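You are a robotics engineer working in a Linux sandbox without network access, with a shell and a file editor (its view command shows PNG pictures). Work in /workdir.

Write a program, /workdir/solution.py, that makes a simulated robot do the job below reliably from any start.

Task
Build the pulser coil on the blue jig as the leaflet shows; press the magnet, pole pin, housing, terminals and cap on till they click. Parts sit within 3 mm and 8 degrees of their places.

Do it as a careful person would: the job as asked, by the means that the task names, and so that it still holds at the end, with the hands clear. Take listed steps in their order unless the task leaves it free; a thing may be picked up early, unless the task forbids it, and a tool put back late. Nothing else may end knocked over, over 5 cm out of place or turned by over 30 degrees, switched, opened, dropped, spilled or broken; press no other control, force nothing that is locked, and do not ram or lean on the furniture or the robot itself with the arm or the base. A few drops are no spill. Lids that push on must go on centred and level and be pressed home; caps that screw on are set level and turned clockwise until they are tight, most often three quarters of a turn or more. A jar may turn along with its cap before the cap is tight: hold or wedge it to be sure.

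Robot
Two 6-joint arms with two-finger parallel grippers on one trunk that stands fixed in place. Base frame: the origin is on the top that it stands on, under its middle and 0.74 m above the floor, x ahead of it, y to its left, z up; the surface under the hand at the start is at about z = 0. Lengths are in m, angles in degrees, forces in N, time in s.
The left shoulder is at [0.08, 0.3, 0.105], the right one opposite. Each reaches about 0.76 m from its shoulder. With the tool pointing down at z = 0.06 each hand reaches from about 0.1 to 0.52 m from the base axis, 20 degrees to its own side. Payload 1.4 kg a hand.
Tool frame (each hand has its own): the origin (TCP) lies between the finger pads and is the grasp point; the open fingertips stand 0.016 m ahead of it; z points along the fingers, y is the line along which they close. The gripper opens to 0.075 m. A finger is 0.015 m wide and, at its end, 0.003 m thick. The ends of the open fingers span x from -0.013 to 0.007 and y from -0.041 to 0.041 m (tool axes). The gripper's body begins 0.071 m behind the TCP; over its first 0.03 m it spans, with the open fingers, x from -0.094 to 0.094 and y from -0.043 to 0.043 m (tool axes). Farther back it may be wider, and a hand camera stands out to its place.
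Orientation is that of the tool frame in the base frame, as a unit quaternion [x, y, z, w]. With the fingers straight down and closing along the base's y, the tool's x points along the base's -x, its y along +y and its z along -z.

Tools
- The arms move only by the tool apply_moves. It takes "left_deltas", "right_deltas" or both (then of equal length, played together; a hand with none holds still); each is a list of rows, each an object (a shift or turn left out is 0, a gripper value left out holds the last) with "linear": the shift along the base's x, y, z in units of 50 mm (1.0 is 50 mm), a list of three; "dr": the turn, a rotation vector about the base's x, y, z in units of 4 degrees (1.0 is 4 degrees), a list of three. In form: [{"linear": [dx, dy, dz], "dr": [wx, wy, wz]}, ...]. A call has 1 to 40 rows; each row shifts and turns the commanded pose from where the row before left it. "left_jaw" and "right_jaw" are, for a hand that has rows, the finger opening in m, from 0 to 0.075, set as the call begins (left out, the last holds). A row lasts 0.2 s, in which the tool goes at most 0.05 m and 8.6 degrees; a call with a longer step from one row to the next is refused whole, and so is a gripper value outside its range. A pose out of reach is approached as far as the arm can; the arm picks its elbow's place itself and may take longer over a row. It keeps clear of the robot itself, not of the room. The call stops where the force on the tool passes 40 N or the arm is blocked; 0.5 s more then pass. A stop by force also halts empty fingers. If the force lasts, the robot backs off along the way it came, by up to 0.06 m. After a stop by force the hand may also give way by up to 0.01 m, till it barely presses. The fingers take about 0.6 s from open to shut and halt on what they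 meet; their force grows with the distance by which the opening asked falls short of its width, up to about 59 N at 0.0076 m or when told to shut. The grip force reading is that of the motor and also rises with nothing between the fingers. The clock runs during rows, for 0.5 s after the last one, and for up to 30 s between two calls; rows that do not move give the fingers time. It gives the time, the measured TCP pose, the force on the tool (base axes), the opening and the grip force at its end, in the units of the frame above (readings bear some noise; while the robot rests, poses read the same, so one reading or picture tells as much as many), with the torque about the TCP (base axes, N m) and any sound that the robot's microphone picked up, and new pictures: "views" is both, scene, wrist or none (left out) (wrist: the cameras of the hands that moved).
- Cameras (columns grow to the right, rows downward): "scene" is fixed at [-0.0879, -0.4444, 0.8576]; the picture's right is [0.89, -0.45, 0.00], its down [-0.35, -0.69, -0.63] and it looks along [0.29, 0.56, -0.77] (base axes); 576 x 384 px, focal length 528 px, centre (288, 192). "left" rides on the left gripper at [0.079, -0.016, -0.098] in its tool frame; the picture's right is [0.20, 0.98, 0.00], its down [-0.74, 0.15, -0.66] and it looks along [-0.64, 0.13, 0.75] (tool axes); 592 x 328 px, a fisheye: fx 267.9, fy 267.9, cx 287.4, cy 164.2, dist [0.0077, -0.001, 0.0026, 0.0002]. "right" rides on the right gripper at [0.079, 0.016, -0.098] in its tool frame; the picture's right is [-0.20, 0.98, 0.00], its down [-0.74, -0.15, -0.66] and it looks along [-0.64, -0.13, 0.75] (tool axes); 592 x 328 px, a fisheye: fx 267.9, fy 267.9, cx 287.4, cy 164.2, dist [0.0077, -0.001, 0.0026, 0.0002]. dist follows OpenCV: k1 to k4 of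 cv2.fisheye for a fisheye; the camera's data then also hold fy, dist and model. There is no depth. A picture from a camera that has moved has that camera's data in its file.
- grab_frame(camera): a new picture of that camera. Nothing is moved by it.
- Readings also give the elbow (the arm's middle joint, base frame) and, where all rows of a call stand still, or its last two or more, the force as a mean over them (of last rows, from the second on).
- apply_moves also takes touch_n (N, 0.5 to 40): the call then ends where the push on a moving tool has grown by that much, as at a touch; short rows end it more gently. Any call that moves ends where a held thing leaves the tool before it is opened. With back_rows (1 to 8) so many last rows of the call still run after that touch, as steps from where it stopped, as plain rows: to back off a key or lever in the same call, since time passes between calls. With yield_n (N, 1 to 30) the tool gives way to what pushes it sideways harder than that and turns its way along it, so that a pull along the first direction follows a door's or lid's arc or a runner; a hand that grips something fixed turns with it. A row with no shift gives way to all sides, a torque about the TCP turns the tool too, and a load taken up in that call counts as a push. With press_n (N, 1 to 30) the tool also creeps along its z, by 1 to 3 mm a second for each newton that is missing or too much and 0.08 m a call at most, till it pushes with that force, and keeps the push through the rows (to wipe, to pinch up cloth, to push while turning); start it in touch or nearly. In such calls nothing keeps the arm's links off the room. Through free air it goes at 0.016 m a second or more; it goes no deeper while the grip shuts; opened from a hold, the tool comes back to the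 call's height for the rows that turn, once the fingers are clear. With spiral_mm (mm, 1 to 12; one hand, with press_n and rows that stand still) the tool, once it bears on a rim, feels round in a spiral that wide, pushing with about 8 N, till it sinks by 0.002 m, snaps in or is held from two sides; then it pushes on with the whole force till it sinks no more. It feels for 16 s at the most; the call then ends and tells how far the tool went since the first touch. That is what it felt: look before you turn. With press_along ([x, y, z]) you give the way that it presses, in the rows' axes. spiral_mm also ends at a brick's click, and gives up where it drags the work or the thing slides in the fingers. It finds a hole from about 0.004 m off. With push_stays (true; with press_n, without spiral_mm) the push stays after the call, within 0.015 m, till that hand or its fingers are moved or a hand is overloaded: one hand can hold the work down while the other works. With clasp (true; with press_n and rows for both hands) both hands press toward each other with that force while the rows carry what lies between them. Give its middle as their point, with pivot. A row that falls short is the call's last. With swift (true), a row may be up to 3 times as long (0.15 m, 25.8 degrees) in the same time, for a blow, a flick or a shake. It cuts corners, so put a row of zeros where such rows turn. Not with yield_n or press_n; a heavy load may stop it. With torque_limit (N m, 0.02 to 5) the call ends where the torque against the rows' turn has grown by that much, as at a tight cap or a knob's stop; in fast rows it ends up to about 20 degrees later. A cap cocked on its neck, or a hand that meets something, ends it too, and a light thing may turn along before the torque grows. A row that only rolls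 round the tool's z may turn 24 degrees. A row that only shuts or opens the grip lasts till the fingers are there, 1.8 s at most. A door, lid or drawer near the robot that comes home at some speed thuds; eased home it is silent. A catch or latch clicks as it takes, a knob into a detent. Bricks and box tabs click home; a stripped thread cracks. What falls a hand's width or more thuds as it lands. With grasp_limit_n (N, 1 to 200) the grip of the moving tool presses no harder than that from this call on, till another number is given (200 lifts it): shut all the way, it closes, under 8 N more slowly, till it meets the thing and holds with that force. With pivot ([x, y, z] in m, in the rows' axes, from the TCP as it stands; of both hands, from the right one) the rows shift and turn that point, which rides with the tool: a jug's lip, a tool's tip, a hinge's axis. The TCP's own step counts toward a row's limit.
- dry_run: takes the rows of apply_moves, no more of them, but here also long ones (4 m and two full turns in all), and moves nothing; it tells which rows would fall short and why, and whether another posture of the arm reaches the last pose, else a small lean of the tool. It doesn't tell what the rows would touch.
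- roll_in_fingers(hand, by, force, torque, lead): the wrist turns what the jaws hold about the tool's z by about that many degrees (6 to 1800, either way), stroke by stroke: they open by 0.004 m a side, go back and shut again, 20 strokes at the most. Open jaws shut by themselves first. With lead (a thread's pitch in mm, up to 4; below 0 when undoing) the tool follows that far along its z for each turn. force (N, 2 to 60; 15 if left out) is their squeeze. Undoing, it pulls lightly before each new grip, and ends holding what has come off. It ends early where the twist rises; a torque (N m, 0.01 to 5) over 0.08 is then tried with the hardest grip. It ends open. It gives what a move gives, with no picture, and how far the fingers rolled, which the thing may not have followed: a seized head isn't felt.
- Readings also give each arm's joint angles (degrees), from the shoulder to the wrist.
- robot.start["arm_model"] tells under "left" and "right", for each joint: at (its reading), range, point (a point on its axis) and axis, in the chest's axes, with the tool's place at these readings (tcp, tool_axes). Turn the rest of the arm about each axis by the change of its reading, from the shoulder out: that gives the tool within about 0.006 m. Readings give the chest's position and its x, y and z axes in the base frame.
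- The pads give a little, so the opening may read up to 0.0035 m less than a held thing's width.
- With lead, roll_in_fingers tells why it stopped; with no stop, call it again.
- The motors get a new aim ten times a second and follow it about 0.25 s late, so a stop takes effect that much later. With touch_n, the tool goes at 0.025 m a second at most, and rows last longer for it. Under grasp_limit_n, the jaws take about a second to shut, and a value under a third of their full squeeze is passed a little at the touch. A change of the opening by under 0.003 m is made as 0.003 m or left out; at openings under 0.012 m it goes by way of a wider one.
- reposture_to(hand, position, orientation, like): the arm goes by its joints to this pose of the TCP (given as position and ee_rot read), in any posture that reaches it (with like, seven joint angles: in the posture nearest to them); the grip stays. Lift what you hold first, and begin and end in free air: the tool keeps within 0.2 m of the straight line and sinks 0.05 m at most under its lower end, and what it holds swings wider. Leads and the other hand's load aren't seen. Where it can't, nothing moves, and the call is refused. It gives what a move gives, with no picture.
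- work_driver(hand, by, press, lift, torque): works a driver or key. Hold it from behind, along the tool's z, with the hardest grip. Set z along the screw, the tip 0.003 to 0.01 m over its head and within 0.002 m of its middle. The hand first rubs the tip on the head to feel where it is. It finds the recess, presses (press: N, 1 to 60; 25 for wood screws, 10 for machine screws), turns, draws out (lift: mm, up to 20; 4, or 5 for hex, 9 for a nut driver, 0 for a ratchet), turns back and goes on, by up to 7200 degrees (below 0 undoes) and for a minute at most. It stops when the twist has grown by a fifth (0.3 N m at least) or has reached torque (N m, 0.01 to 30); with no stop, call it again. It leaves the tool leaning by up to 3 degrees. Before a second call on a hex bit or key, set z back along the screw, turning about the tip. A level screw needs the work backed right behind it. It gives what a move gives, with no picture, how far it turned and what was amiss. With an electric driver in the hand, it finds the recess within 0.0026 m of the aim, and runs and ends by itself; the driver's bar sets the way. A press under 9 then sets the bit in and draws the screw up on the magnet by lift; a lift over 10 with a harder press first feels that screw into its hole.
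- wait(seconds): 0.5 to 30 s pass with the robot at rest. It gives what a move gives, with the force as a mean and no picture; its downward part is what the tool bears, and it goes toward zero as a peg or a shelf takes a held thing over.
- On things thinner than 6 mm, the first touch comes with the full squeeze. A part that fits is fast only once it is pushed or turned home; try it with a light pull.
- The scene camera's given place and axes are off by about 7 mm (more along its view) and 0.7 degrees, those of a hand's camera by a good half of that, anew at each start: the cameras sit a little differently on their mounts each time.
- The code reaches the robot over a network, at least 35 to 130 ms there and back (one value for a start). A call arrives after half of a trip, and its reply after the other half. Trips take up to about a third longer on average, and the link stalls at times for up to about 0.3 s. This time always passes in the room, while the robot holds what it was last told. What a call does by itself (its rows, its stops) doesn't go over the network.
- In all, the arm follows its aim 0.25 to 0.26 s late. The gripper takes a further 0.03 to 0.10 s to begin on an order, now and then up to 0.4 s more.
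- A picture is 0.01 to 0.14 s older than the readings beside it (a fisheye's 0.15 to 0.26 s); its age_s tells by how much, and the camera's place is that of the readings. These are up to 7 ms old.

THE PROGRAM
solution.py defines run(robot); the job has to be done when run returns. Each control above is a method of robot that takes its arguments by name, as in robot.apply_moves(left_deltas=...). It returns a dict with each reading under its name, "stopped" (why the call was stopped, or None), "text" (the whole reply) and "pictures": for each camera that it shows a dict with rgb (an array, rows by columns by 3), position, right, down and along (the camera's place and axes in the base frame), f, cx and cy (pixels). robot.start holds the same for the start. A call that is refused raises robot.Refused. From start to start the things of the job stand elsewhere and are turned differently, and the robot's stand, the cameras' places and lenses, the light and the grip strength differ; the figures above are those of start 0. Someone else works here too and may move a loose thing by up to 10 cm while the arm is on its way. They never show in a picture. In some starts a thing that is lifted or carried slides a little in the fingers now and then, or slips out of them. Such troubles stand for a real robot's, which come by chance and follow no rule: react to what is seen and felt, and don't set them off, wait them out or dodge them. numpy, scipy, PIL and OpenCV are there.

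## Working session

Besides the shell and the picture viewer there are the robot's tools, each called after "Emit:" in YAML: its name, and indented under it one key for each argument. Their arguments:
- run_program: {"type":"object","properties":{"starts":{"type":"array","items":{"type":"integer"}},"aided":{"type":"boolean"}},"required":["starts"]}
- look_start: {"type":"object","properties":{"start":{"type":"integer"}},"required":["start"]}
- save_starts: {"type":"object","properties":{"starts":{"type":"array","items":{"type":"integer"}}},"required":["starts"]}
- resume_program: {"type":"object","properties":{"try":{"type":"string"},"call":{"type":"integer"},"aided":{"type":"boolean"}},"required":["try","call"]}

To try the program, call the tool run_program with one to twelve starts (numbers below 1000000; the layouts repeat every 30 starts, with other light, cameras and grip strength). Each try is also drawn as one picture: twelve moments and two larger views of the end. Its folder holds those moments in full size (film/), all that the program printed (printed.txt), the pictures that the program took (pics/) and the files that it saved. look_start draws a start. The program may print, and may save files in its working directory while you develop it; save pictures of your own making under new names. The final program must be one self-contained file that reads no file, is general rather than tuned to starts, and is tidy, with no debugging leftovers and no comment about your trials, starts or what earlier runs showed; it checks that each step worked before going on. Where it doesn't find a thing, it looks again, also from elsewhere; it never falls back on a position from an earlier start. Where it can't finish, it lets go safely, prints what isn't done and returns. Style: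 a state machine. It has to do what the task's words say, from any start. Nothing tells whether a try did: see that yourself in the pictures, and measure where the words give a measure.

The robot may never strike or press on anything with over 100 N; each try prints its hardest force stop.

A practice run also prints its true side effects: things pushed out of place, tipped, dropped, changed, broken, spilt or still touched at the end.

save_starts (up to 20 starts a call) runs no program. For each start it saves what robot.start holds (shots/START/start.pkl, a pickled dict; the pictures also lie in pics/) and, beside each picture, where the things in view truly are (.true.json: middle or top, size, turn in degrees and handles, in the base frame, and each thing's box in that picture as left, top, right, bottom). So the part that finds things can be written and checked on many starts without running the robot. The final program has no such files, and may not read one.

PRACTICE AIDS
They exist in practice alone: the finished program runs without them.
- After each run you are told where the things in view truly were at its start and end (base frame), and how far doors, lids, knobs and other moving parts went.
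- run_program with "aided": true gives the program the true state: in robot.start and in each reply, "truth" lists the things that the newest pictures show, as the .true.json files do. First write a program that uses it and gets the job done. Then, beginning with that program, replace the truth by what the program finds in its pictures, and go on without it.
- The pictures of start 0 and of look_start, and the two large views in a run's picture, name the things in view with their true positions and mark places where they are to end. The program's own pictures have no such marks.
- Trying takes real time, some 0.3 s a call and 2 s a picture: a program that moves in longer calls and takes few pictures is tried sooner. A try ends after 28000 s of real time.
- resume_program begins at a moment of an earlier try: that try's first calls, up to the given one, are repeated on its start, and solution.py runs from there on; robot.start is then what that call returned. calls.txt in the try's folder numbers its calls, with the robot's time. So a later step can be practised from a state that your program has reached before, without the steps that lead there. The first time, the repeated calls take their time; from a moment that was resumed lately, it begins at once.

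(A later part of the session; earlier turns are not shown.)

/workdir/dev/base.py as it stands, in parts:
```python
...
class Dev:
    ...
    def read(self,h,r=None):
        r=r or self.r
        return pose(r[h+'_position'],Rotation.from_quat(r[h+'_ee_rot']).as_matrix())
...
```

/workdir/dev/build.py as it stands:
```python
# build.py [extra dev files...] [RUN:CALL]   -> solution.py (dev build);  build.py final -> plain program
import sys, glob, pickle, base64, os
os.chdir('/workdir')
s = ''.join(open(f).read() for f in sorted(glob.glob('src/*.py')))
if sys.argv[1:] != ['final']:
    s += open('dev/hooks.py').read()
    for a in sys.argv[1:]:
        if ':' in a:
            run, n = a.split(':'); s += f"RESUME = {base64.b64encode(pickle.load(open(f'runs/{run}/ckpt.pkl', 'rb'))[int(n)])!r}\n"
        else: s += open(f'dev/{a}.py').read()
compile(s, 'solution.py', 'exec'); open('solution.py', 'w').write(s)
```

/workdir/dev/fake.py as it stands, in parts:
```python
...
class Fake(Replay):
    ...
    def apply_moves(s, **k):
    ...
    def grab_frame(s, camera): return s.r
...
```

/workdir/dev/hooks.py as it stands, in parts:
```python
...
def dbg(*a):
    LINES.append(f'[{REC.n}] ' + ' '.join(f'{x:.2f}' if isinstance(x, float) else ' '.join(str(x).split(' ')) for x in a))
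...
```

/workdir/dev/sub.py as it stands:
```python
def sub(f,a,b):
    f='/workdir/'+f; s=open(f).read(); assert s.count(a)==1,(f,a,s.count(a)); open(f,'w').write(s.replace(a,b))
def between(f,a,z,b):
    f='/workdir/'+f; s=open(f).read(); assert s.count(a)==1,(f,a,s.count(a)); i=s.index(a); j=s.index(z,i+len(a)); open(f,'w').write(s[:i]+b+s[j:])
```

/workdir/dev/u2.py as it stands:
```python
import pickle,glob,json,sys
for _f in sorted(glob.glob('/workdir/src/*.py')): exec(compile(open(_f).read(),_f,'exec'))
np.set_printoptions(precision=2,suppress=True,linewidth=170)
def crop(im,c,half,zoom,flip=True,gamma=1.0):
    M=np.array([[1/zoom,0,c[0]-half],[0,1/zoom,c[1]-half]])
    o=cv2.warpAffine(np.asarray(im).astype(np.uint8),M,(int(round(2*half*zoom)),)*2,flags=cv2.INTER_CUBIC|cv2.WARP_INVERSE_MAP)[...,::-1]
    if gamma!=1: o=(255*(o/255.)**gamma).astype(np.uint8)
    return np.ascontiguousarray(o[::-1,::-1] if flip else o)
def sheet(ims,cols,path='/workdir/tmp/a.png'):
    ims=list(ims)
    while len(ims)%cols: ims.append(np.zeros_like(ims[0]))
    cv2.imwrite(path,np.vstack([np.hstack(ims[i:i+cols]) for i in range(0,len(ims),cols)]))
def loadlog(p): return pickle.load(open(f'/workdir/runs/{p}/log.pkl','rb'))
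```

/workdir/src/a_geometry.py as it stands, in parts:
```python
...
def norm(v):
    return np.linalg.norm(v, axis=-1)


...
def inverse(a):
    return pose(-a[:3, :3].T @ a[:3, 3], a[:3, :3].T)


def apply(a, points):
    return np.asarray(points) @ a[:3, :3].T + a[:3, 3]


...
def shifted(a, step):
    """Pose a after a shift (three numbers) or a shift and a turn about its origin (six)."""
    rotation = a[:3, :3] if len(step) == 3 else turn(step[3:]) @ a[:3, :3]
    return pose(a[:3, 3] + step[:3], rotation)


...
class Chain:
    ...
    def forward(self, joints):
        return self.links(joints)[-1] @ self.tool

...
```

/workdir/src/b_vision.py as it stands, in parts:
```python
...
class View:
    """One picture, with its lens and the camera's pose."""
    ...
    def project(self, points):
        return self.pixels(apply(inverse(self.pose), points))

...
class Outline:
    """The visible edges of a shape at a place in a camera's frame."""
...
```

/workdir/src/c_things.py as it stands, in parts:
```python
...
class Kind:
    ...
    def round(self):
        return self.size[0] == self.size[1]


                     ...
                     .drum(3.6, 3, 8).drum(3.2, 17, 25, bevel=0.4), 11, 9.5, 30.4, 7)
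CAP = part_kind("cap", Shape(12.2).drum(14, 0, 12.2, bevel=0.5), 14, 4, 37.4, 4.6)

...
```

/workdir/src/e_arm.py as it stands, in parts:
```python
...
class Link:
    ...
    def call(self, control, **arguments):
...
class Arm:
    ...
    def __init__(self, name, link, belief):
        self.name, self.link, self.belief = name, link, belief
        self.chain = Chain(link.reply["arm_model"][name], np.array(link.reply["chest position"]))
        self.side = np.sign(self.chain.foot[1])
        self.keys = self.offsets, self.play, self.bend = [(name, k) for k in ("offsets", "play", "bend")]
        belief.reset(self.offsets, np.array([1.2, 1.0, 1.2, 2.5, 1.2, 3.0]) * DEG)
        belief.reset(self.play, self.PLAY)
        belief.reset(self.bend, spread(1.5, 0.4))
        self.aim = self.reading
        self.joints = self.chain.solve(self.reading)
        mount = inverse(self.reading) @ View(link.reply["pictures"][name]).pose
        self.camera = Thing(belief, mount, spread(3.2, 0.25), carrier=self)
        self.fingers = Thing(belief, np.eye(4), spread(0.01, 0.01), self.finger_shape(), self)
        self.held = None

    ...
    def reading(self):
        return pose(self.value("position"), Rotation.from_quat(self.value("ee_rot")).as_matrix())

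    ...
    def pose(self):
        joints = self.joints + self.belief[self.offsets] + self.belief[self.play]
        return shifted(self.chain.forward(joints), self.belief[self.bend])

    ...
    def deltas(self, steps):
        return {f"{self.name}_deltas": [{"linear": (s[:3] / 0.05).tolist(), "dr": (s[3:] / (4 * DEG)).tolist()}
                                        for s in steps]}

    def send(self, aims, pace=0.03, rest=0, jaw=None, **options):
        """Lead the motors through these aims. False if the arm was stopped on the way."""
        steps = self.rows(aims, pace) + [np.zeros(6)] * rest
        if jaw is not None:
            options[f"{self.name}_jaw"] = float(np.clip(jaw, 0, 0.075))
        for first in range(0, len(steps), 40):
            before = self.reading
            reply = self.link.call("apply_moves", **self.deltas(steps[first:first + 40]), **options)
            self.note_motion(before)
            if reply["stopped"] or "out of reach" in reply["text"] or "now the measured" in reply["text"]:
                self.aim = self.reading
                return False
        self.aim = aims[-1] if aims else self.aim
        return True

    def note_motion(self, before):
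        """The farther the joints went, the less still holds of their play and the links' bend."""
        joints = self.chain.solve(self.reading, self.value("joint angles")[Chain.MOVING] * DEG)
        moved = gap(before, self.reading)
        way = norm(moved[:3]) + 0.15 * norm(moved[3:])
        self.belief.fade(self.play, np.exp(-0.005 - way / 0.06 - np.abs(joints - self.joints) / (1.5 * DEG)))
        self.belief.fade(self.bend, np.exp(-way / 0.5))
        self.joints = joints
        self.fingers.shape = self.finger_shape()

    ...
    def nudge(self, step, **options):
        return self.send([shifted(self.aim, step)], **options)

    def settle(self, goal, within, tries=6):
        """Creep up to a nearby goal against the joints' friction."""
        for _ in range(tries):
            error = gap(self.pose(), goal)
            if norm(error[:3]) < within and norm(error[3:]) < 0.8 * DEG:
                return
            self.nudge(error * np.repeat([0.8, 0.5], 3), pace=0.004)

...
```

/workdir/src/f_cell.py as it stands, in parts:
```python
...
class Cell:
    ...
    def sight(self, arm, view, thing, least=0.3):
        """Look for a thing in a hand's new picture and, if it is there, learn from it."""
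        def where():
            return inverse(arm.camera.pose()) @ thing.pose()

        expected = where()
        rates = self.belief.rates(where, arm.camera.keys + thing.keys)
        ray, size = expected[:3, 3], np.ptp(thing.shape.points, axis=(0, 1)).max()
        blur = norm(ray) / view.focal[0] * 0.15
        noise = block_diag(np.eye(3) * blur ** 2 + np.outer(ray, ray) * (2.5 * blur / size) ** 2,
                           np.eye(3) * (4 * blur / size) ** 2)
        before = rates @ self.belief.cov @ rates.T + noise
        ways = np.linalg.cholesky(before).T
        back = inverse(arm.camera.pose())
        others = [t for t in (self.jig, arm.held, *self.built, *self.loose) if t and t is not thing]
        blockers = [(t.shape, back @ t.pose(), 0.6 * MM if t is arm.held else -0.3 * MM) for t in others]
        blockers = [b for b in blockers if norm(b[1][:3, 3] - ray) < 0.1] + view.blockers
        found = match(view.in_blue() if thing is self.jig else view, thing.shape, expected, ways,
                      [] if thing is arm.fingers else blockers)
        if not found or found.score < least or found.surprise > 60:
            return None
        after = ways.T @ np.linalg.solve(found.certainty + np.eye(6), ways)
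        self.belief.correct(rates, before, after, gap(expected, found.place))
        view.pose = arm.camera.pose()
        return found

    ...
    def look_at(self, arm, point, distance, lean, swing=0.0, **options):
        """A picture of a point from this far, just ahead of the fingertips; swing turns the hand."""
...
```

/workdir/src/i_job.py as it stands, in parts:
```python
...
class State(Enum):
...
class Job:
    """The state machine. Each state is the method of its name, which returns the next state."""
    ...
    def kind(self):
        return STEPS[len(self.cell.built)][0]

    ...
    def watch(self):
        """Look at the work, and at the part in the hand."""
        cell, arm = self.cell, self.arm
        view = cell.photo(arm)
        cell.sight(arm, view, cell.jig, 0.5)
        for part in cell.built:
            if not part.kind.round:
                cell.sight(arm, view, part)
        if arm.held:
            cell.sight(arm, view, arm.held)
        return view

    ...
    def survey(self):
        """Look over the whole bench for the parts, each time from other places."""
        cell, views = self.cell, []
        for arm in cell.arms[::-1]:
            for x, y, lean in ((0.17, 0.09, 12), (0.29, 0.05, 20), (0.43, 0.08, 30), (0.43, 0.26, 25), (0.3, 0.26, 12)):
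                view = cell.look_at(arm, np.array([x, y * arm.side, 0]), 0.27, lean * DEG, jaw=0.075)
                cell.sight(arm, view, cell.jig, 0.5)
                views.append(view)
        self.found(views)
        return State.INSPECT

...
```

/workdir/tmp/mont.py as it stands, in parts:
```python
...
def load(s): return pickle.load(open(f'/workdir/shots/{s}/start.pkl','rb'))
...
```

```bash
cd /workdir && dev/d 011_start41 150 | grep -E "^\[(251|252|274|276|290)\]"; python3 dev/show.py 011_start41 265,276,290,303 70
```

```text
[252] r see jig ok sc 0.79 sh 0.69 su 3 [-1.4 0.1 1.1 -0.1 0.5 0.1] 
[252] r see bracket ok sc 0.64 sh 0.35 su 15 [0.8 0.1 -0.4 0.1 0.8 0.2] at [-0.7 -0. 21.7] tilt 0.9 true [0. -0. 22.] 0
[252] r see housing ok sc 0.70 sh 0.98 su 7 [0.2 -0.1 -0.6 0.4 -1.5 -0.4] at [-0.7 -0.1 38.2] tilt 0.6 true [0. -0. 38.] 0
[252] == INSPECT terminal cpu 19
[274] l see jig ok sc 0.81 sh 0.52 su 9 [1.3 -2.1 -3. -0.6 0.4 0.2] 
[274] l see bracket ok sc 0.65 sh 0.34 su 13 [0.9 -0.8 -0.6 0.4 0.7 -0.1] at [-0.7 -0. 21.6] tilt 0.9 true [0. -0. 22.] 0
[274] l see housing ok sc 0.70 sh 0.95 su 3 [0.3 -0. 0. -0.5 -0.2 -0.1] at [-0.5 -0.1 38.1] tilt 0.6 true [0. -0. 38.] 0
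[274] l see terminal ok sc 0.49 sh 0.62 su 2 [-0.4 0.2 -0.6 0.1 0.6 0.] at [-3.9 17.2 81.4] tilt 0.9 true [-1. 12. 79.] 0
[276] l see jig ok sc 0.82 sh 0.57 su 0 [-0.2 0.2 -0.2 -0. 0.1 0.] 
[276] l see bracket ok sc 0.65 sh 0.42 su 12 [0.7 -0.8 -0.4 0.3 0.5 -0.] at [-0.7 -0. 21.5] tilt 0.9 true [0. -0. 22.] 0
[276] l see housing ok sc 0.69 sh 0.89 su 3 [-0.2 0.2 0.2 -0.5 -0.7 -0.] at [-0.6 -0.1 38.1] tilt 0.8 true [0. -0. 38.] 0
[276] l see terminal ok sc 0.45 sh 0.62 su 0 [0.1 -0.2 -0.1 0.4 0.1 0.] at [0.6 15.2 70.2] tilt 0.6 true [3. 10. 68.] 0
[276] == INSERT terminal cpu 22
[290] l see jig ok sc 0.85 sh 0.58 su 1 [-0.5 -0.4 -0.8 -0. 0. 0.1] 
[290] l see bracket ok sc 0.62 sh 0.38 su 26 [0.9 -1.4 -0.5 0.7 0.4 0.1] at [-0.6 -0. 21.1] tilt 0.9 true [0. -0. 22.] 0
[290] l see housing ok sc 0.64 sh 0.86 su 4 [0.1 -0.2 0.2 -0.4 -0.2 -0.3] at [-0.6 -0.1 37.7] tilt 1.2 true [1. -0. 38.] 0
[290] l see terminal ok sc 0.44 sh 0.62 su 0 [-0. 0. -0. -0.2 0.2 -0.] at [0.6 15.4 67.3] tilt 0.7 true [3. 11. 66.] 1
```

View /workdir/tmp/o.png

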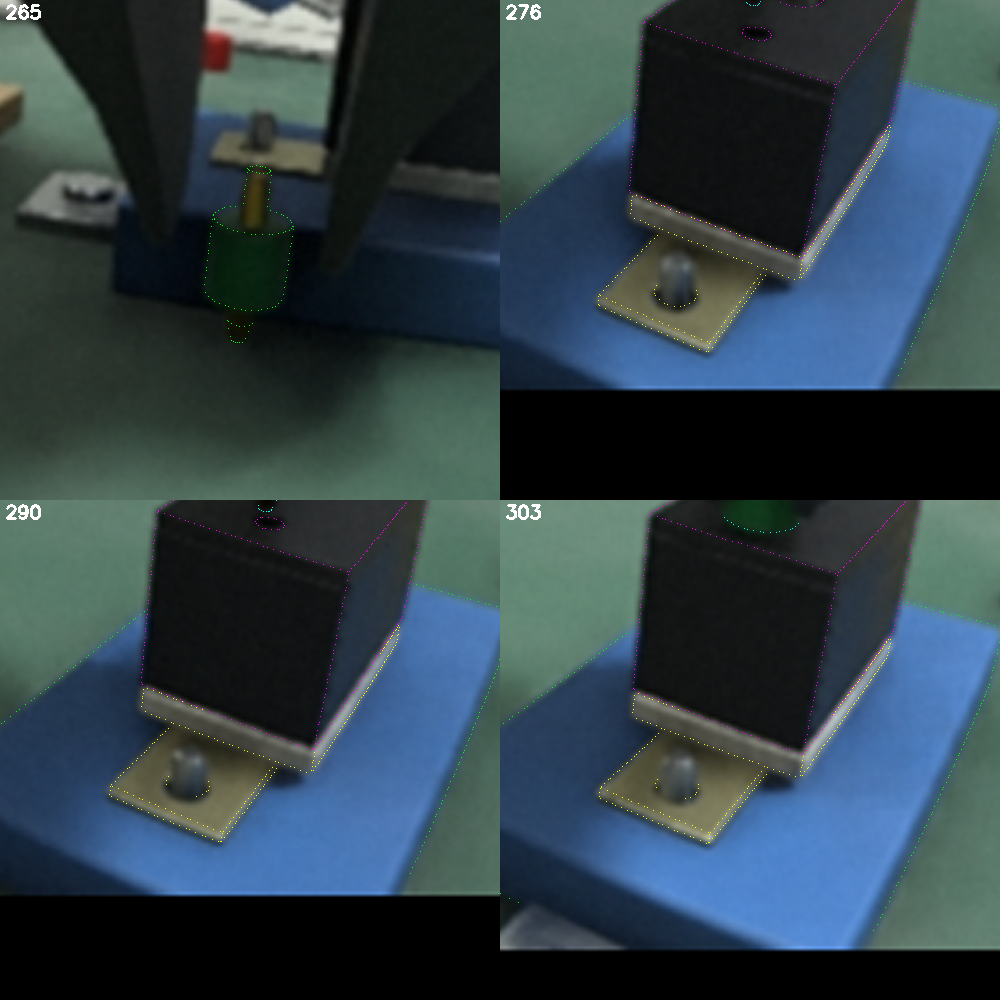

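```bash
cd /workdir; cat > solution.py <<'E'
import numpy as np, pickle
def run(robot):
    Z={'linear':[0,0,0]}; pics=[]
    def see(tag):
        r=robot.grab_frame(camera='left'); pics.append(r['pictures']['left']['rgb'])
        print(tag,[(t['name'][:9],t['centre'],t['tilt'],t['yaw']) for t in r['truth'] if 'magnet' in t['name'] or 'bracket' in t['name']])
    see('lowered')
    r=robot.apply_moves(left_deltas=[{'linear':[0,0,.1]},Z,Z]); r=robot.apply_moves(left_deltas=[Z]*4,left_jaw=.025); print([l for l in r['text'].split('\n') if 'heard' in l]); see('open')
    r=robot.apply_moves(left_deltas=[{'linear':[0,0,.1]}]*3+[Z,Z]); see('up')
    pickle.dump(pics,open('p.pkl','wb'))
E
```

```text
(no output)
```

Emit:
resume_program:
  try: "011_start36"
  call: 110
  aided: true

```text
start 36: the program ran to its end; ended at 138 s after 6 calls; force stops 0; side effects: none; picture: runs/013_start36/film.png
truly, at the start (base frame, m): coil bracket middle [0.273, 0.149, 0.015], turned -170.0 degrees; wound bobbin middle [0.433, -0.016, 0.007], turned -69.0 degrees; round magnet middle [0.39, 0.108, 0.014], turned -31.0 degrees; pole pin middle [0.492, 0.15, 0.013], turned -168.0 degrees; coil housing middle [0.275, -0.239, 0.024], turned -115.0 degrees; green terminal middle [0.477, 0.002, 0.013], turned 44.0 degrees; green terminal middle [0.383, -0.028, 0.013], turned 144.0 degrees; red pole cap middle [0.243, 0.007, 0.006], turned 165.0 degrees; yellow plug middle [0.401, 0.332, 0.007], turned -90.0 degrees; yellow plug middle [0.401, 0.388, 0.007], turned -90.0 degrees; yellow lead middle [0.285, 0.36, 0.003]; long parts board middle [0.323, 0.177, 0.005], turned -100.0 degrees; white plug middle [0.401, 0.452, 0.007], turned -90.0 degrees;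 short parts board middle [0.271, -0.187, 0.009], turned -75.0 degrees; white plug middle [0.401, 0.508, 0.007], turned -90.0 degrees; white lead middle [0.285, 0.48, 0.003]
truly, at the end (base frame, m): coil bracket middle [0.34, 0.01, 0.022], turned 90.0 degrees; wound bobbin middle [0.433, -0.016, 0.007], turned -69.0 degrees; round magnet middle [0.34, 0.01, 0.029], turned -45.0 degrees; pole pin middle [0.492, 0.15, 0.013], turned -168.0 degrees; coil housing middle [0.275, -0.239, 0.024], turned -115.0 degrees; green terminal middle [0.477, 0.002, 0.013], turned 44.0 degrees; green terminal middle [0.383, -0.028, 0.013], turned 144.0 degrees; red pole cap middle [0.243, 0.007, 0.006], turned 165.0 degrees; long parts board middle [0.323, 0.177, 0.005], turned -100.0 degrees; short parts board middle [0.271, -0.187, 0.009], turned -75.0 degrees; coil leaflet middle [0.619, 0.01, 0.133], turned -90.0 degrees; yellow plug middle [0.401, 0.332, 0.007], turned -90.0 degrees; yellow lead middle [0.285, 0.36, 0.003]; yellow plug middle [0.401, 0.388, 0.007], turned -90.0 degrees; white plug middle [0.401, 0.452, 0.007], turned -90.0 degrees
lowered [('coil brac', [0.34, 0.01, 0.022], 0, 90.0), ('round mag', [0.34, 0.01, 0.03], 4, -45.0)]
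[]
open [('coil brac', [0.34, 0.01, 0.022], 0, 90.0), ('round mag', [0.34, 0.01, 0.029], 0, -45.0)]
up [('coil brac', [0.34, 0.01, 0.022], 0, 90.0), ('round mag', [0.34, 0.01, 0.029], 0, -45.0)]
```

```bash
cd /workdir && python3 - <<'E'
exec(open('dev/u2.py').read())
P=pickle.load(open('runs/013_start36/p.pkl','rb'))
L=loadlog('011_start36')
ims=[L[n][2]['pictures']['left']['rgb'] for n in (91,103,105)]+P
sheet([crop(p,(287,135),45,4.5,gamma=.7) for p in ims],3)
E
dev/tr 011_start36 86 117
```

```text
86 l cmd [ 0.2  1.6 -9.7] 4 went [ -1.2   0.6 -10.6] F [ 0.1 -0.2  0. ] w 24.1 t 109.1
87 l cmd [-0.3  0.4 -1.1] 1 went [-0.4 -0.1 -0.8] F [-1.3  2.  -0.1] w 24.1 t 109.9
88 l cmd [ 0.   0.5 -0.5] 1 went [0.1 0.5 0.2] F [-0.4  0.7  1.3] w 24.1 t 110.7
89 l cmd [-0.   0.1 -0.7] 1 went [ 0.3 -0.6 -0.1] F [-0.8  0.   0.2] w 24.1 t 111.4
90 l cmd [-0.4  0.7 -5.7] 2 went [-1.   0.1 -7.5] F [ 2.5 -0.6 -0.1] w 24.1 t 112.4
92 l cmd [ 0.   0.  -6.1] 4 went [ 0.4  1.1 -3.9] F [ 0.4 -1.3  1.6] w 24.1 t 113.8
93 l cmd [ 0.   0.  -3.9] 2 went [-0.3  0.2 -0.5] F [-2.3  1.5  1.7] w 24.1 t 115.0
94 l cmd [ 0.   0.  12.6] 4 went [-0.6  0.7  5.9] F [-1.1 -0.8 -0.1] w 24.1 t 116.4
95 l cmd [ 0.7 -1.1 -0.5] 1 went [ 2.1 -1.3  1.1] F [-1.3  1.3 -0.6] w 24.1 t 117.2
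96 l cmd [-1.  -0.1 -1.3] 1 went [ 0.  -0.5  0.1] F [ 0.2  0.3 -0.1] w 24.1 t 117.9
97 l cmd [-1.1  0.3 -1.4] 1 went [-1.9  0.1 -2.6] F [ 2.6 -1.2 -0.9] w 24.1 t 118.7
98 l cmd [0.5 0.2 0.6] 1 went [-0.1  1.1 -0.5] F [-0.4 -0.3 -0.6] w 24.1 t 119.4
99 l cmd [ 0.6 -0.6  1. ] 1 went [ 0.2 -0.4  0.6] F [-0.5  0.   1. ] w 24.1 t 120.2
100 l cmd [0. 0. 0.] 7 went [ 0.3 -0.1  0.8] F [ 0.3 -1.1 -0.2] w 12.5 t 122.6
101 l cmd [ 0.5 -0.  21.4] 4 went [ 0.7 -0.6 16.7] F [-0.9 -0.2 -0.3] w 12.5 t 123.9
102 l cmd [ -53.2 -101.6   10.9] 12 went [ -52.1 -101.5   17.4] F [-1.8  2.1 -0.7] w 12.5 t 126.9
104 l cmd [-0.8  1.  -7. ] 2 went [ -1.2   1.7 -12.2] F [ 2.4 -2.7  1. ] w 12.5 t 128.3
106 l cmd [ 0.1 -0.1  0.7] 1 went [-0.6 -0.6  1.2] F [ 1.   0.1 -0.2] w 12.5 t 129.4
107 l cmd [ 0.4  0.5 -0.3] 1 went [-0.2  1.  -0.2] F [ 0.9 -1.3  0.7] w 12.5 t 130.1
108 l cmd [ 0.  0. -9.] 5 went [ 0.7 -1.7 -3.8] F [ 0.6 -1.6  1.9] w 12.5 t 131.7
109 l cmd [ 0.   0.  -3.8] 2 went [-0.8  1.1 -2.9] F [ 0.7 -0.5  2.6] w 12.5 t 132.7
110 l cmd [ 0.   0.  -2.9] 2 went [-0.6 -0.6 -0.6] F [-1.9  1.4  3.4] w 12.5 t 133.6
111 l cmd [ -4.9   4.6 -13.8] 5 went [-0.2  0.  -1. ] F [-0.3  0.7  7.4] w 12.5 t 135.2
112 l cmd [ -3.1   4.  -12.6] 5 went [-0.4 -0.5 -0.6] F [-0.6  0.8 11.9] w 12.5 t 136.8
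113 l cmd [ -3.4   4.3 -12.4] 5 went [ 0.6  1.  -1. ] F [ 0.2 -1.2 17.6] w 12.5 t 138.3
114 l cmd [ -3.8   4.6 -12.1] 5 went [-0.6 -0.7 -0.7] F [ 0.3 -0.3 20.8] w 12.5 t 139.9
115 l cmd [ -4.    4.9 -11.9] 5 went [-0.5  1.9 -2.5] F [ 1.3 -1.5 26.3] w 12.5 t 141.5
116 l cmd [ -4.2   5.1 -11.6] 5 went [-1.2  0.2 -4.1] F [ 1.8 -1.1 27.5] w 12.5 t 143.0
117 l cmd [ 22.5 -28.   78.6] 23 went [ 1.7 -2.1 10.5] F [-0.8  1.6  1.3] w 12.5 t 148.2
```

View /workdir/tmp/a.png

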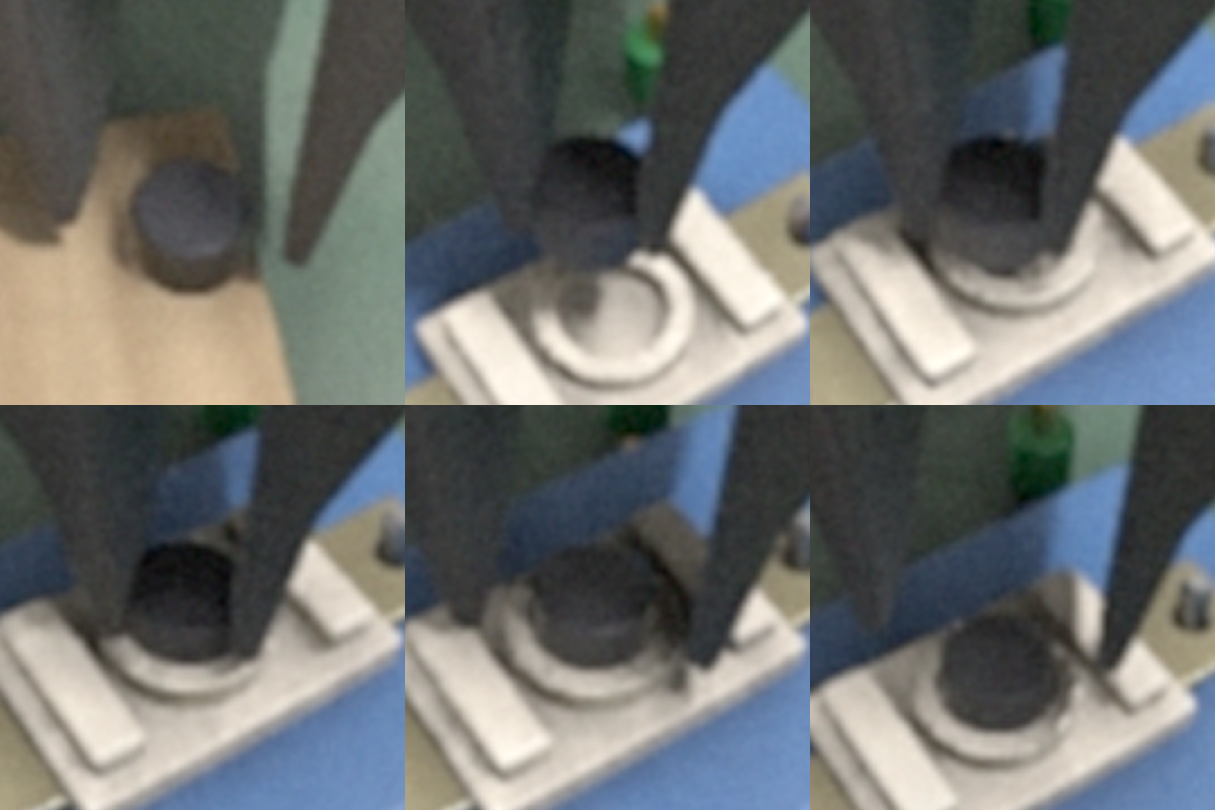

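```bash
cd /workdir && cat > tmp/c1.py <<'E'
exec(open('/workdir/dev/u2.py').read())
L=loadlog('011_start33'); V,J=pickle.load(open('runs/011_start33/views.pkl','rb'))
V={v[0]:v for v in V}
def view(n):
    v=View(list(L[n][2]['pictures'].values())[0]); v.pose=V[n][1]; return v
ims=[]
for n,kind,al in((441,CAP,0),(393,TERMINAL,-.0155),(289,TERMINAL,.0155),(109,MAGNET,0),(145,PIN,0),(185,BOBBIN,0)):
    v=view(n); p=pose(apply(J,[al,0,kind.seat+kind.height/2])); c=v.project(p[:3,3]); z=6; h=36
    im=crop(v.rgb,c,h,z,flip=False,gamma=.7); o=Outline(v,kind.shape,inverse(v.pose)@p,[])
    for q in ((o.at[:,::2].reshape(-1,2)-c+h)*z).round().astype(int):
        if 0<=q.min() and q.max()<2*h*z: im[q[1],q[0]]=(0,255,255)
    ims.append(np.ascontiguousarray(im[::-1,::-1]))
sheet(ims,3)
print([ (t['name'],t['size'],t['centre']) for t in L[441][2]['truth'] if 'cap' in t['name'] or 'term' in t['name'] or 'pin' in t['name'] or 'hous' in t['name']])
E
python3 tmp/c1.py; python3 dev/show.py 011_start33 397,406,412,425,321,325 28
```

```text
[('pole pin', [0.014, 0.014, 0.025], [0.34, 0.01, 0.047]), ('coil housing', [0.045, 0.029, 0.03], [0.34, 0.01, 0.038]), ('green terminal', [0.011, 0.011, 0.025], [0.34, 0.025, 0.059]), ('green terminal', [0.011, 0.011, 0.025], [0.34, -0.006, 0.059]), ('red pole cap', [0.014, 0.014, 0.012], [0.34, 0.01, 0.061])]
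```

View /workdir/tmp/a.png

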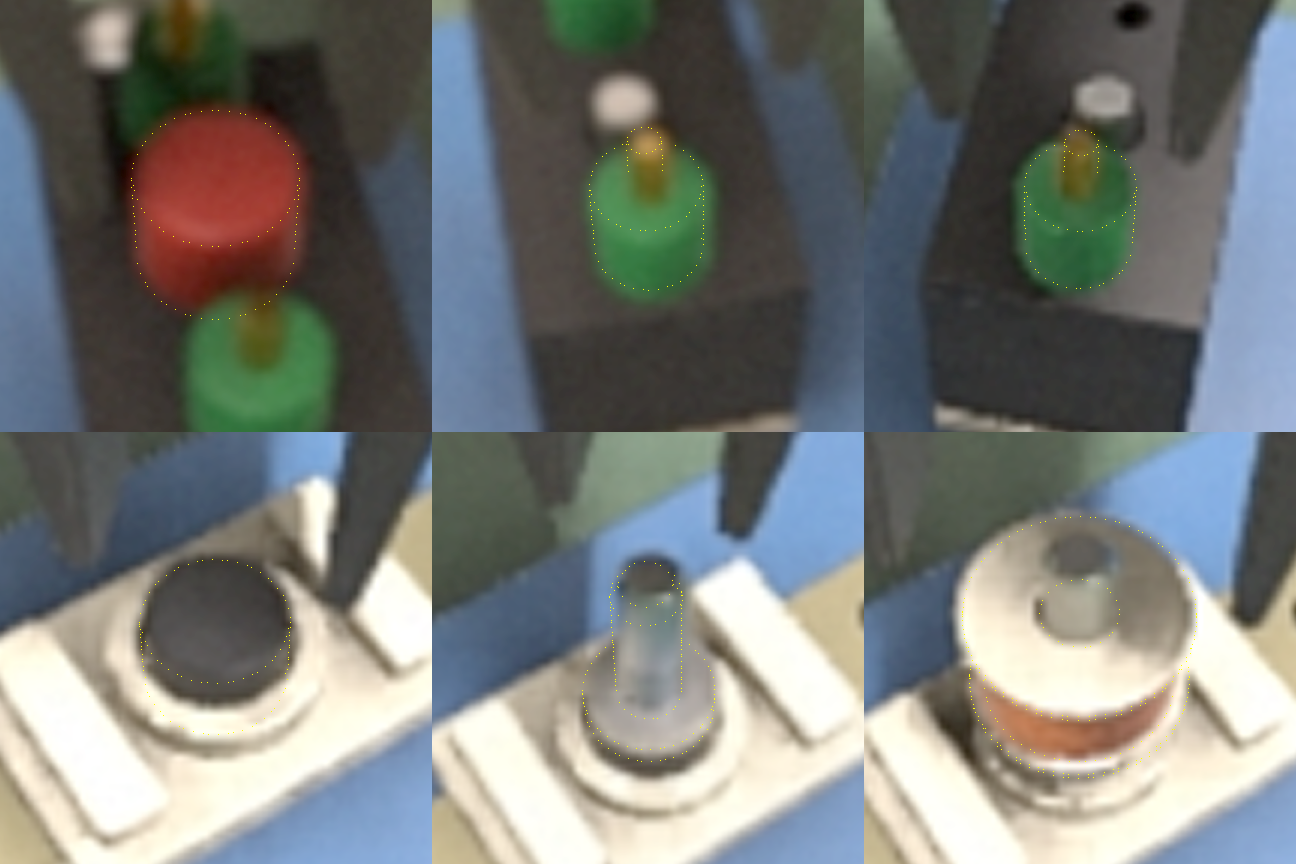

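View /workdir/tmp/o.png

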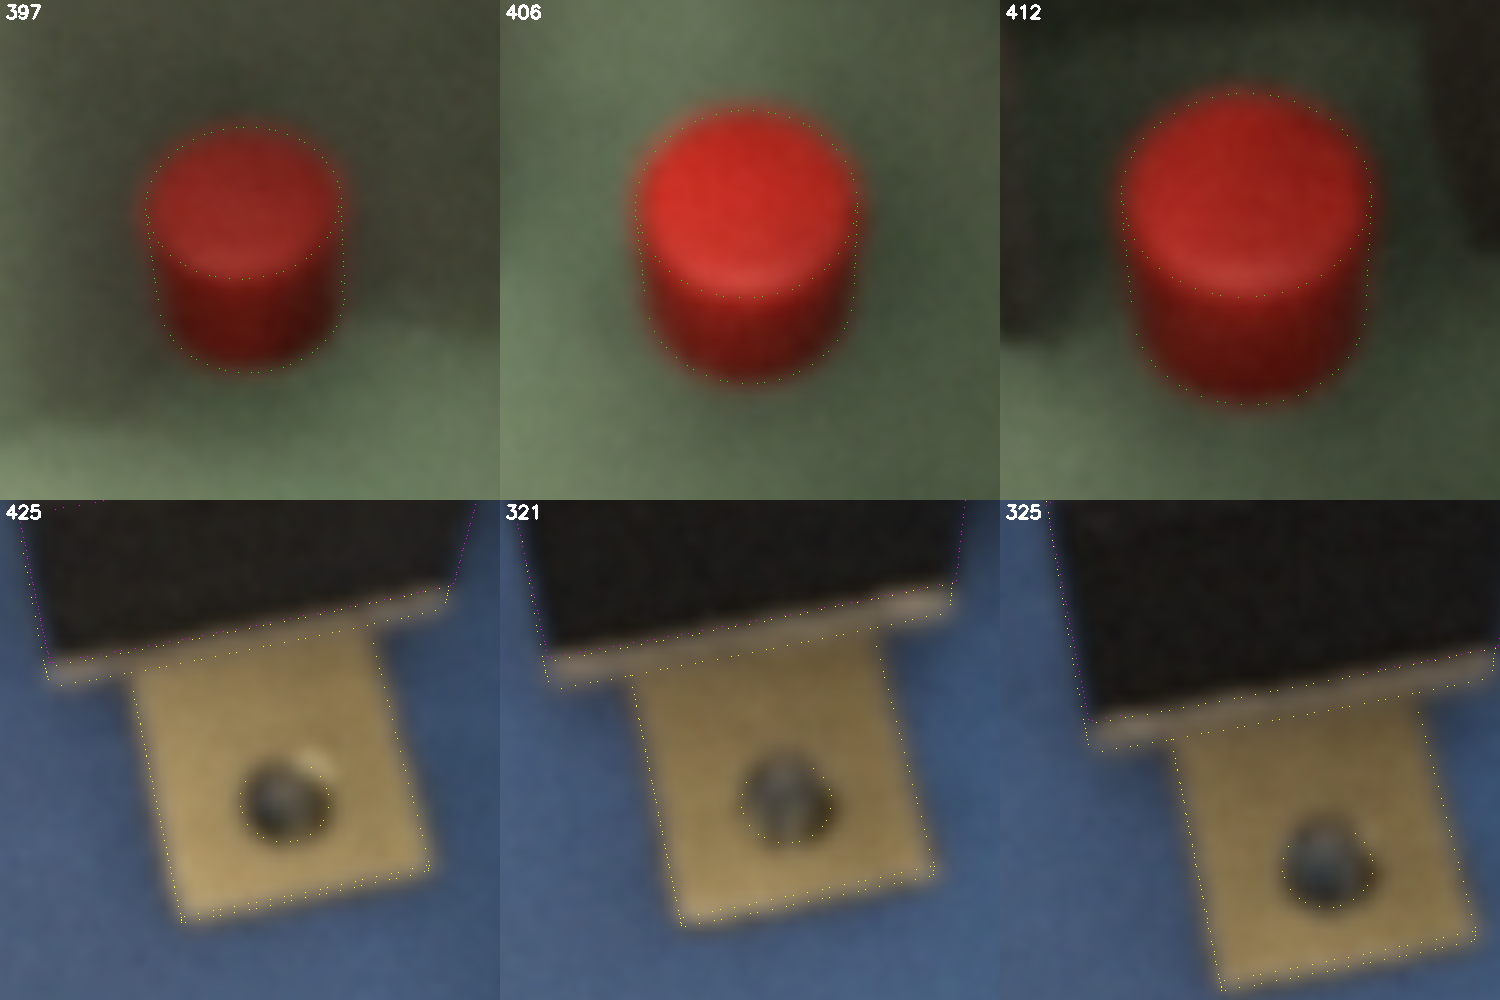

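```bash
cd /workdir
cat > tmp/s1.py <<'E'
exec(open('/workdir/dev/u2.py').read())
run=sys.argv[1]
L=loadlog(run); V,J=pickle.load(open(f'runs/{run}/views.pkl','rb'))
ims=[cv2.resize(np.asarray(list(L[v[0]][2]['pictures'].values())[0]['rgb'],np.uint8)[::-1,::-1,::-1],None,fx=.85,fy=.85,interpolation=cv2.INTER_AREA) for v in V if v[4]=='SURVEY']
sheet(ims,3)
E
python3 tmp/s1.py 011_start41
python3 - <<'E'
import json,glob,numpy as np
S={}
for i in range(30):
    T=[]
    for f in glob.glob(f'/workdir/shots/{i}/pics/*.true.json'):
        d=json.load(open(f)); T+= d if isinstance(d,list) else d.get('things',d)
    yp=min([t for t in T if t['name']=='yellow plug'],key=lambda t:t['centre'][1])['centre']; j=np.array([yp[0]-.061,yp[1]-.322,0])
    o={}
    for t in T:
        if 'board' in t['name'] or 'leaflet' in t['name']: o[t['name'][:5]]=(((np.array(t['centre'])-j)*1e3).round().astype(int).tolist(),int(t['yaw']),t['tilt']); S.setdefault(t['name'],set()).add(tuple(t['size']))
    print(i,j[:2].round(2),*[o.get(k) for k in('long ','short','coil ')])
print(S)
E
```

```text
0 [0.24 0.01] ([10, 170, 5], -90, 0) None None
1 [ 0.29 -0.09] None ([28, -204, 9], -76, 0) None
2 [ 0.34 -0.04] ([-69, 158, 5], -88, 0) ([0, -170, 9], -90, 0) None
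3 [0.34 0.01] ([18, 195, 5], -91, 0) ([24, -209, 9], -95, 0) None
4 [ 0.29 -0.04] ([-23, 153, 5], -83, 0) ([0, -170, 9], -90, 0) None
5 [ 0.34 -0.09] None ([12, -172, 9], -92, 0) None
6 [0.34 0.01] ([-17, 167, 5], -100, 0) ([-69, -197, 9], -75, 0) None
7 [0.34 0.01] ([-41, 193, 5], -82, 0) ([27, -206, 9], -76, 0) None
8 [0.34 0.01] ([10, 170, 5], -90, 0) ([-82, -200, 9], -89, 0) None
9 [0.34 0.01] ([-23, 158, 5], -92, 0) ([47, -184, 9], -84, 0) None
10 [ 0.29 -0.04] ([10, 170, 5], -90, 0) ([-13, -168, 9], -90, 0) None
11 [0.34 0.01] ([-44, 161, 5], -90, 0) ([-122, -136, 9], -106, 0) None
12 [0.29 0.01] ([1, 195, 5], -97, 0) ([0, -170, 9], -90, 0) None
13 [ 0.34 -0.04] ([-115, 122, 5], -126, 0) ([0, -170, 9], -90, 0) None
14 [0.34 0.01] ([-13, 163, 5], -86, 0) None None
15 [0.24 0.01] ([10, 170, 5], -90, 0) ([0, -170, 9], -90, 0) None
16 [0.29 0.01] ([-15, 156, 5], -76, 0) ([0, -170, 9], -90, 0) None
17 [0.34 0.01] ([-9, 141, 5], -93, 0) ([0, -170, 9], -90, 0) None
18 [ 0.29 -0.04] ([-20, 161, 5], -61, 0) ([0, -170, 9], -90, 0) None
19 [ 0.34 -0.09] None ([0, -170, 9], -90, 0) None
20 [0.34 0.01] ([39, 206, 5], -79, 0) ([-89, -177, 9], -92, 0) None
21 [0.34 0.01] ([10, 170, 5], -90, 0) ([0, -170, 9], -90, 0) None
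22 [ 0.29 -0.04] ([4, 180, 5], -92, 0) ([0, -170, 9], -90, 0) None
23 [ 0.34 -0.09] None ([0, -170, 9], -90, 0) None
24 [0.34 0.01] ([10, 170, 5], -90, 0) ([0, -170, 9], -90, 0) None
25 [0.24 0.01] ([10, 170, 5], -90, 0) ([0, -170, 9], -90, 0) None
26 [0.34 0.01] ([59, 187, 5], -90, 0) ([0, -170, 9], -90, 0) None
27 [0.34 0.01] ([10, 170, 5], -90, 0) ([-76, -189, 9], -112, 0) None
28 [ 0.29 -0.04] ([9, 158, 5], -97, 0) ([0, -170, 9], -90, 0) None
29 [0.34 0.01] ([10, 170, 5], -90, 0) ([0, -170, 9], -90, 0) None
{'long parts board': {(0.13, 0.2, 0.009)}, 'short parts board': {(0.13, 0.16, 0.018)}}
```

View /workdir/tmp/a.png

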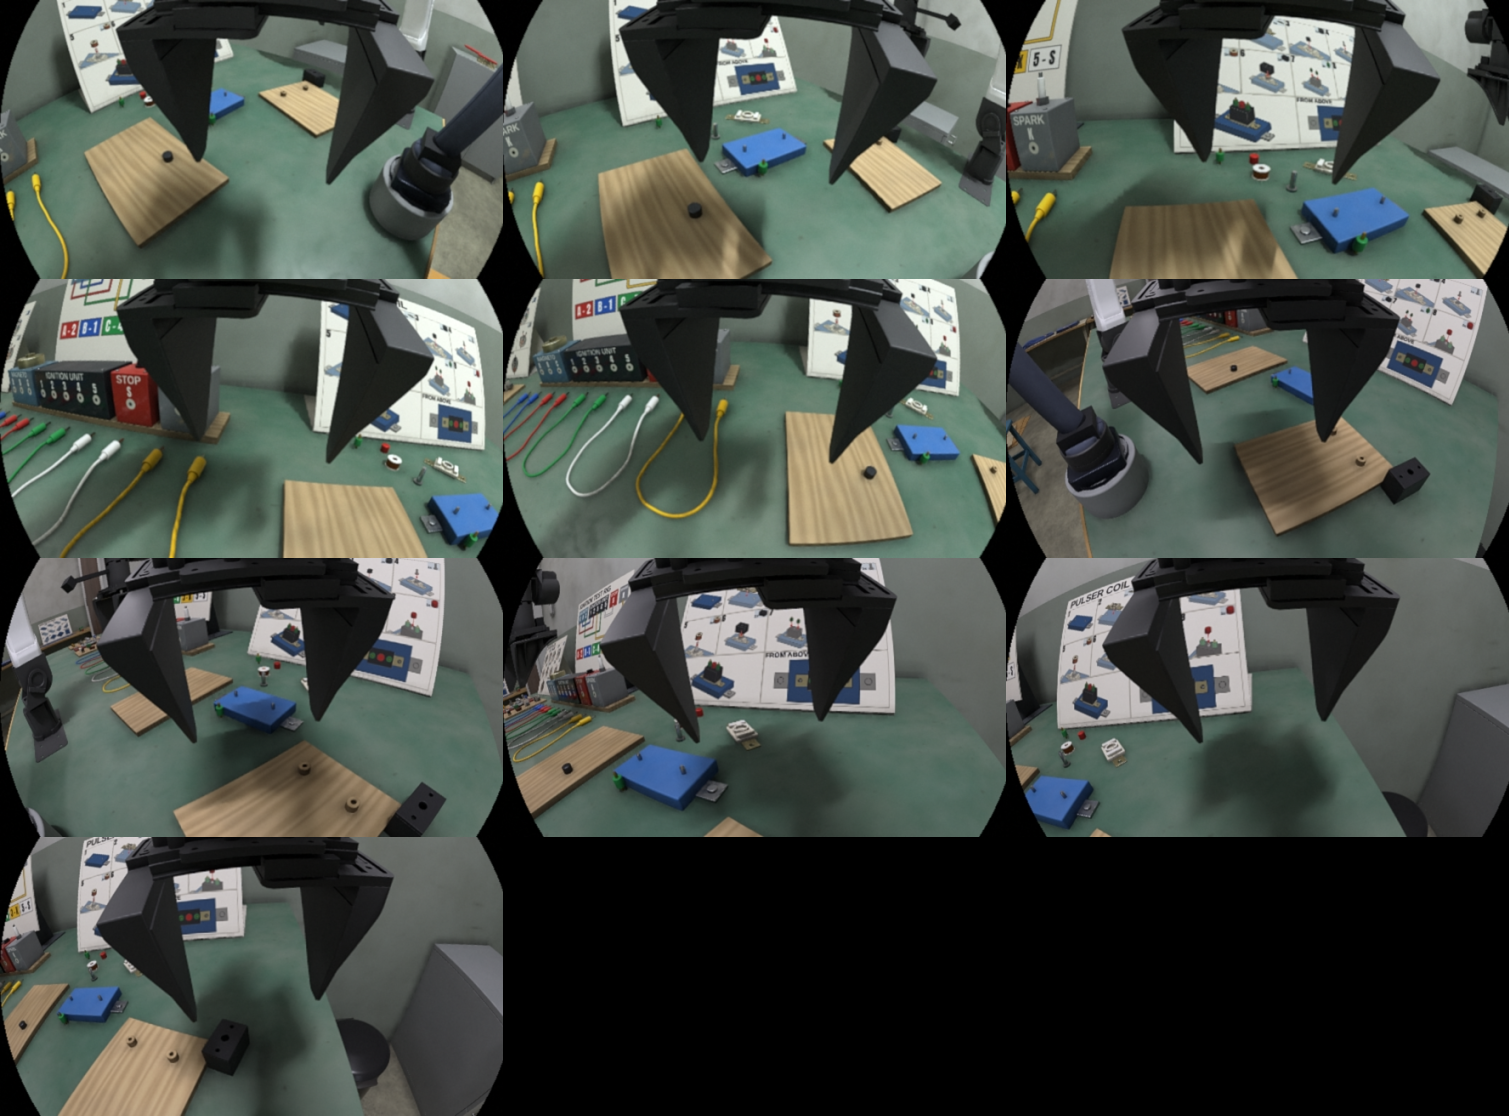

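```bash
cd /workdir && mkdir -p bak && cp -r src bak/src_011 && python3 - <<'E'
exec(open('dev/sub.py').read())
sub('src/c_things.py','14, 4, 37.4, 4.6)','14, 4, 39, 3)')
sub('src/e_arm.py','        self.aim = self.reading\n        self.joints','        self.aim, self.give = self.reading, 0.0\n        self.joints')
sub('src/e_arm.py','return shifted(self.chain.forward(joints), self.belief[self.bend])','return shifted(shifted(self.chain.forward(joints), self.belief[self.bend]), UP * self.give)')
between('src/e_arm.py','        for first in range(0, len(steps), 40):','    def note_motion','''        went = True
        while steps and went:
            before = self.reading
            reply = self.link.call("apply_moves", **self.deltas(steps[:40]), **options)
            self.note_motion(before)
            went = not (reply["stopped"] or "out of reach" in reply["text"] or "now the measured" in reply["text"])
            del steps[:40]
        self.aim = [self.aim, *aims][-1] if went else self.reading
        self.give = np.interp(self.lag / MM, (3, 8, 45), (0, 0.7, 2.6)) * MM  # of the links, unseen by the motors
        return went

''')
sub('src/e_arm.py','self.nudge(error * np.repeat([0.8, 0.5], 3), pace=0.004)','self.nudge(error * np.repeat([0.8, 0.5], 3), pace=0.004, rest=1)')
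sub('src/f_cell.py','''        noise = block_diag(np.eye(3) * blur ** 2 + np.outer(ray, ray) * (2.5 * blur / size) ** 2,''','''        depth = (2.5 if size > 0.04 else 14) * blur / size  # a small thing's size in a picture is deceptive
        noise = block_diag(np.eye(3) * blur ** 2 + np.outer(ray, ray) * depth ** 2,''')
between('src/i_job.py','        for arm in cell.arms[::-1]:','                cell.sight(arm, view, cell.jig, 0.5)\n                views','''        for arm in cell.arms[::-1]:
            for x, y, lean in ((-0.12, 0.06, 8), (0, 0.05, 15), (0.11, 0.06, 22), (0.11, 0.2, 20), (-0.03, 0.21, 8)):
                point = cell.jig.pose()[:3, 3] * [1, 1, 0] + [x, y * arm.side, 0]
                view = cell.look_at(arm, point, 0.25, lean * DEG, jaw=0.075)
''')
E
cat > dev/x.py <<'E'
def inspect(self):
    cell = self.cell
    def arm_of(p): return min(cell.arms, key=lambda arm: abs(norm(p.pose()[:3, 3] - arm.chain.foot) - 0.33))
    for part in sorted(cell.loose, key=lambda p: arm_of(p).name == 'left'):
        arm = arm_of(part)
        for swing in (-25, 25):
            try:
                view = cell.look_at(arm, part.pose()[:3, 3], 0.17, 10 * DEG, swing * DEG, jaw=0.075)
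                VIEWS[-1][5] = part.kind.name
                cell.sight(arm, view, cell.jig, .5)
            except Setback as s: dbg('!!!', s, part.pose()[:3, 3] * 1e3, swing)
    return State.END
Job.inspect = inspect
E
python3 dev/build.py aid x && python3 dev/fake.py 007_start22 | tail -5; tail -3 tmp/dbg.txt
```

```text
[69]     ## apply_moves  
[71]     ## apply_moves  
[72] real 2 s cpu 3
```

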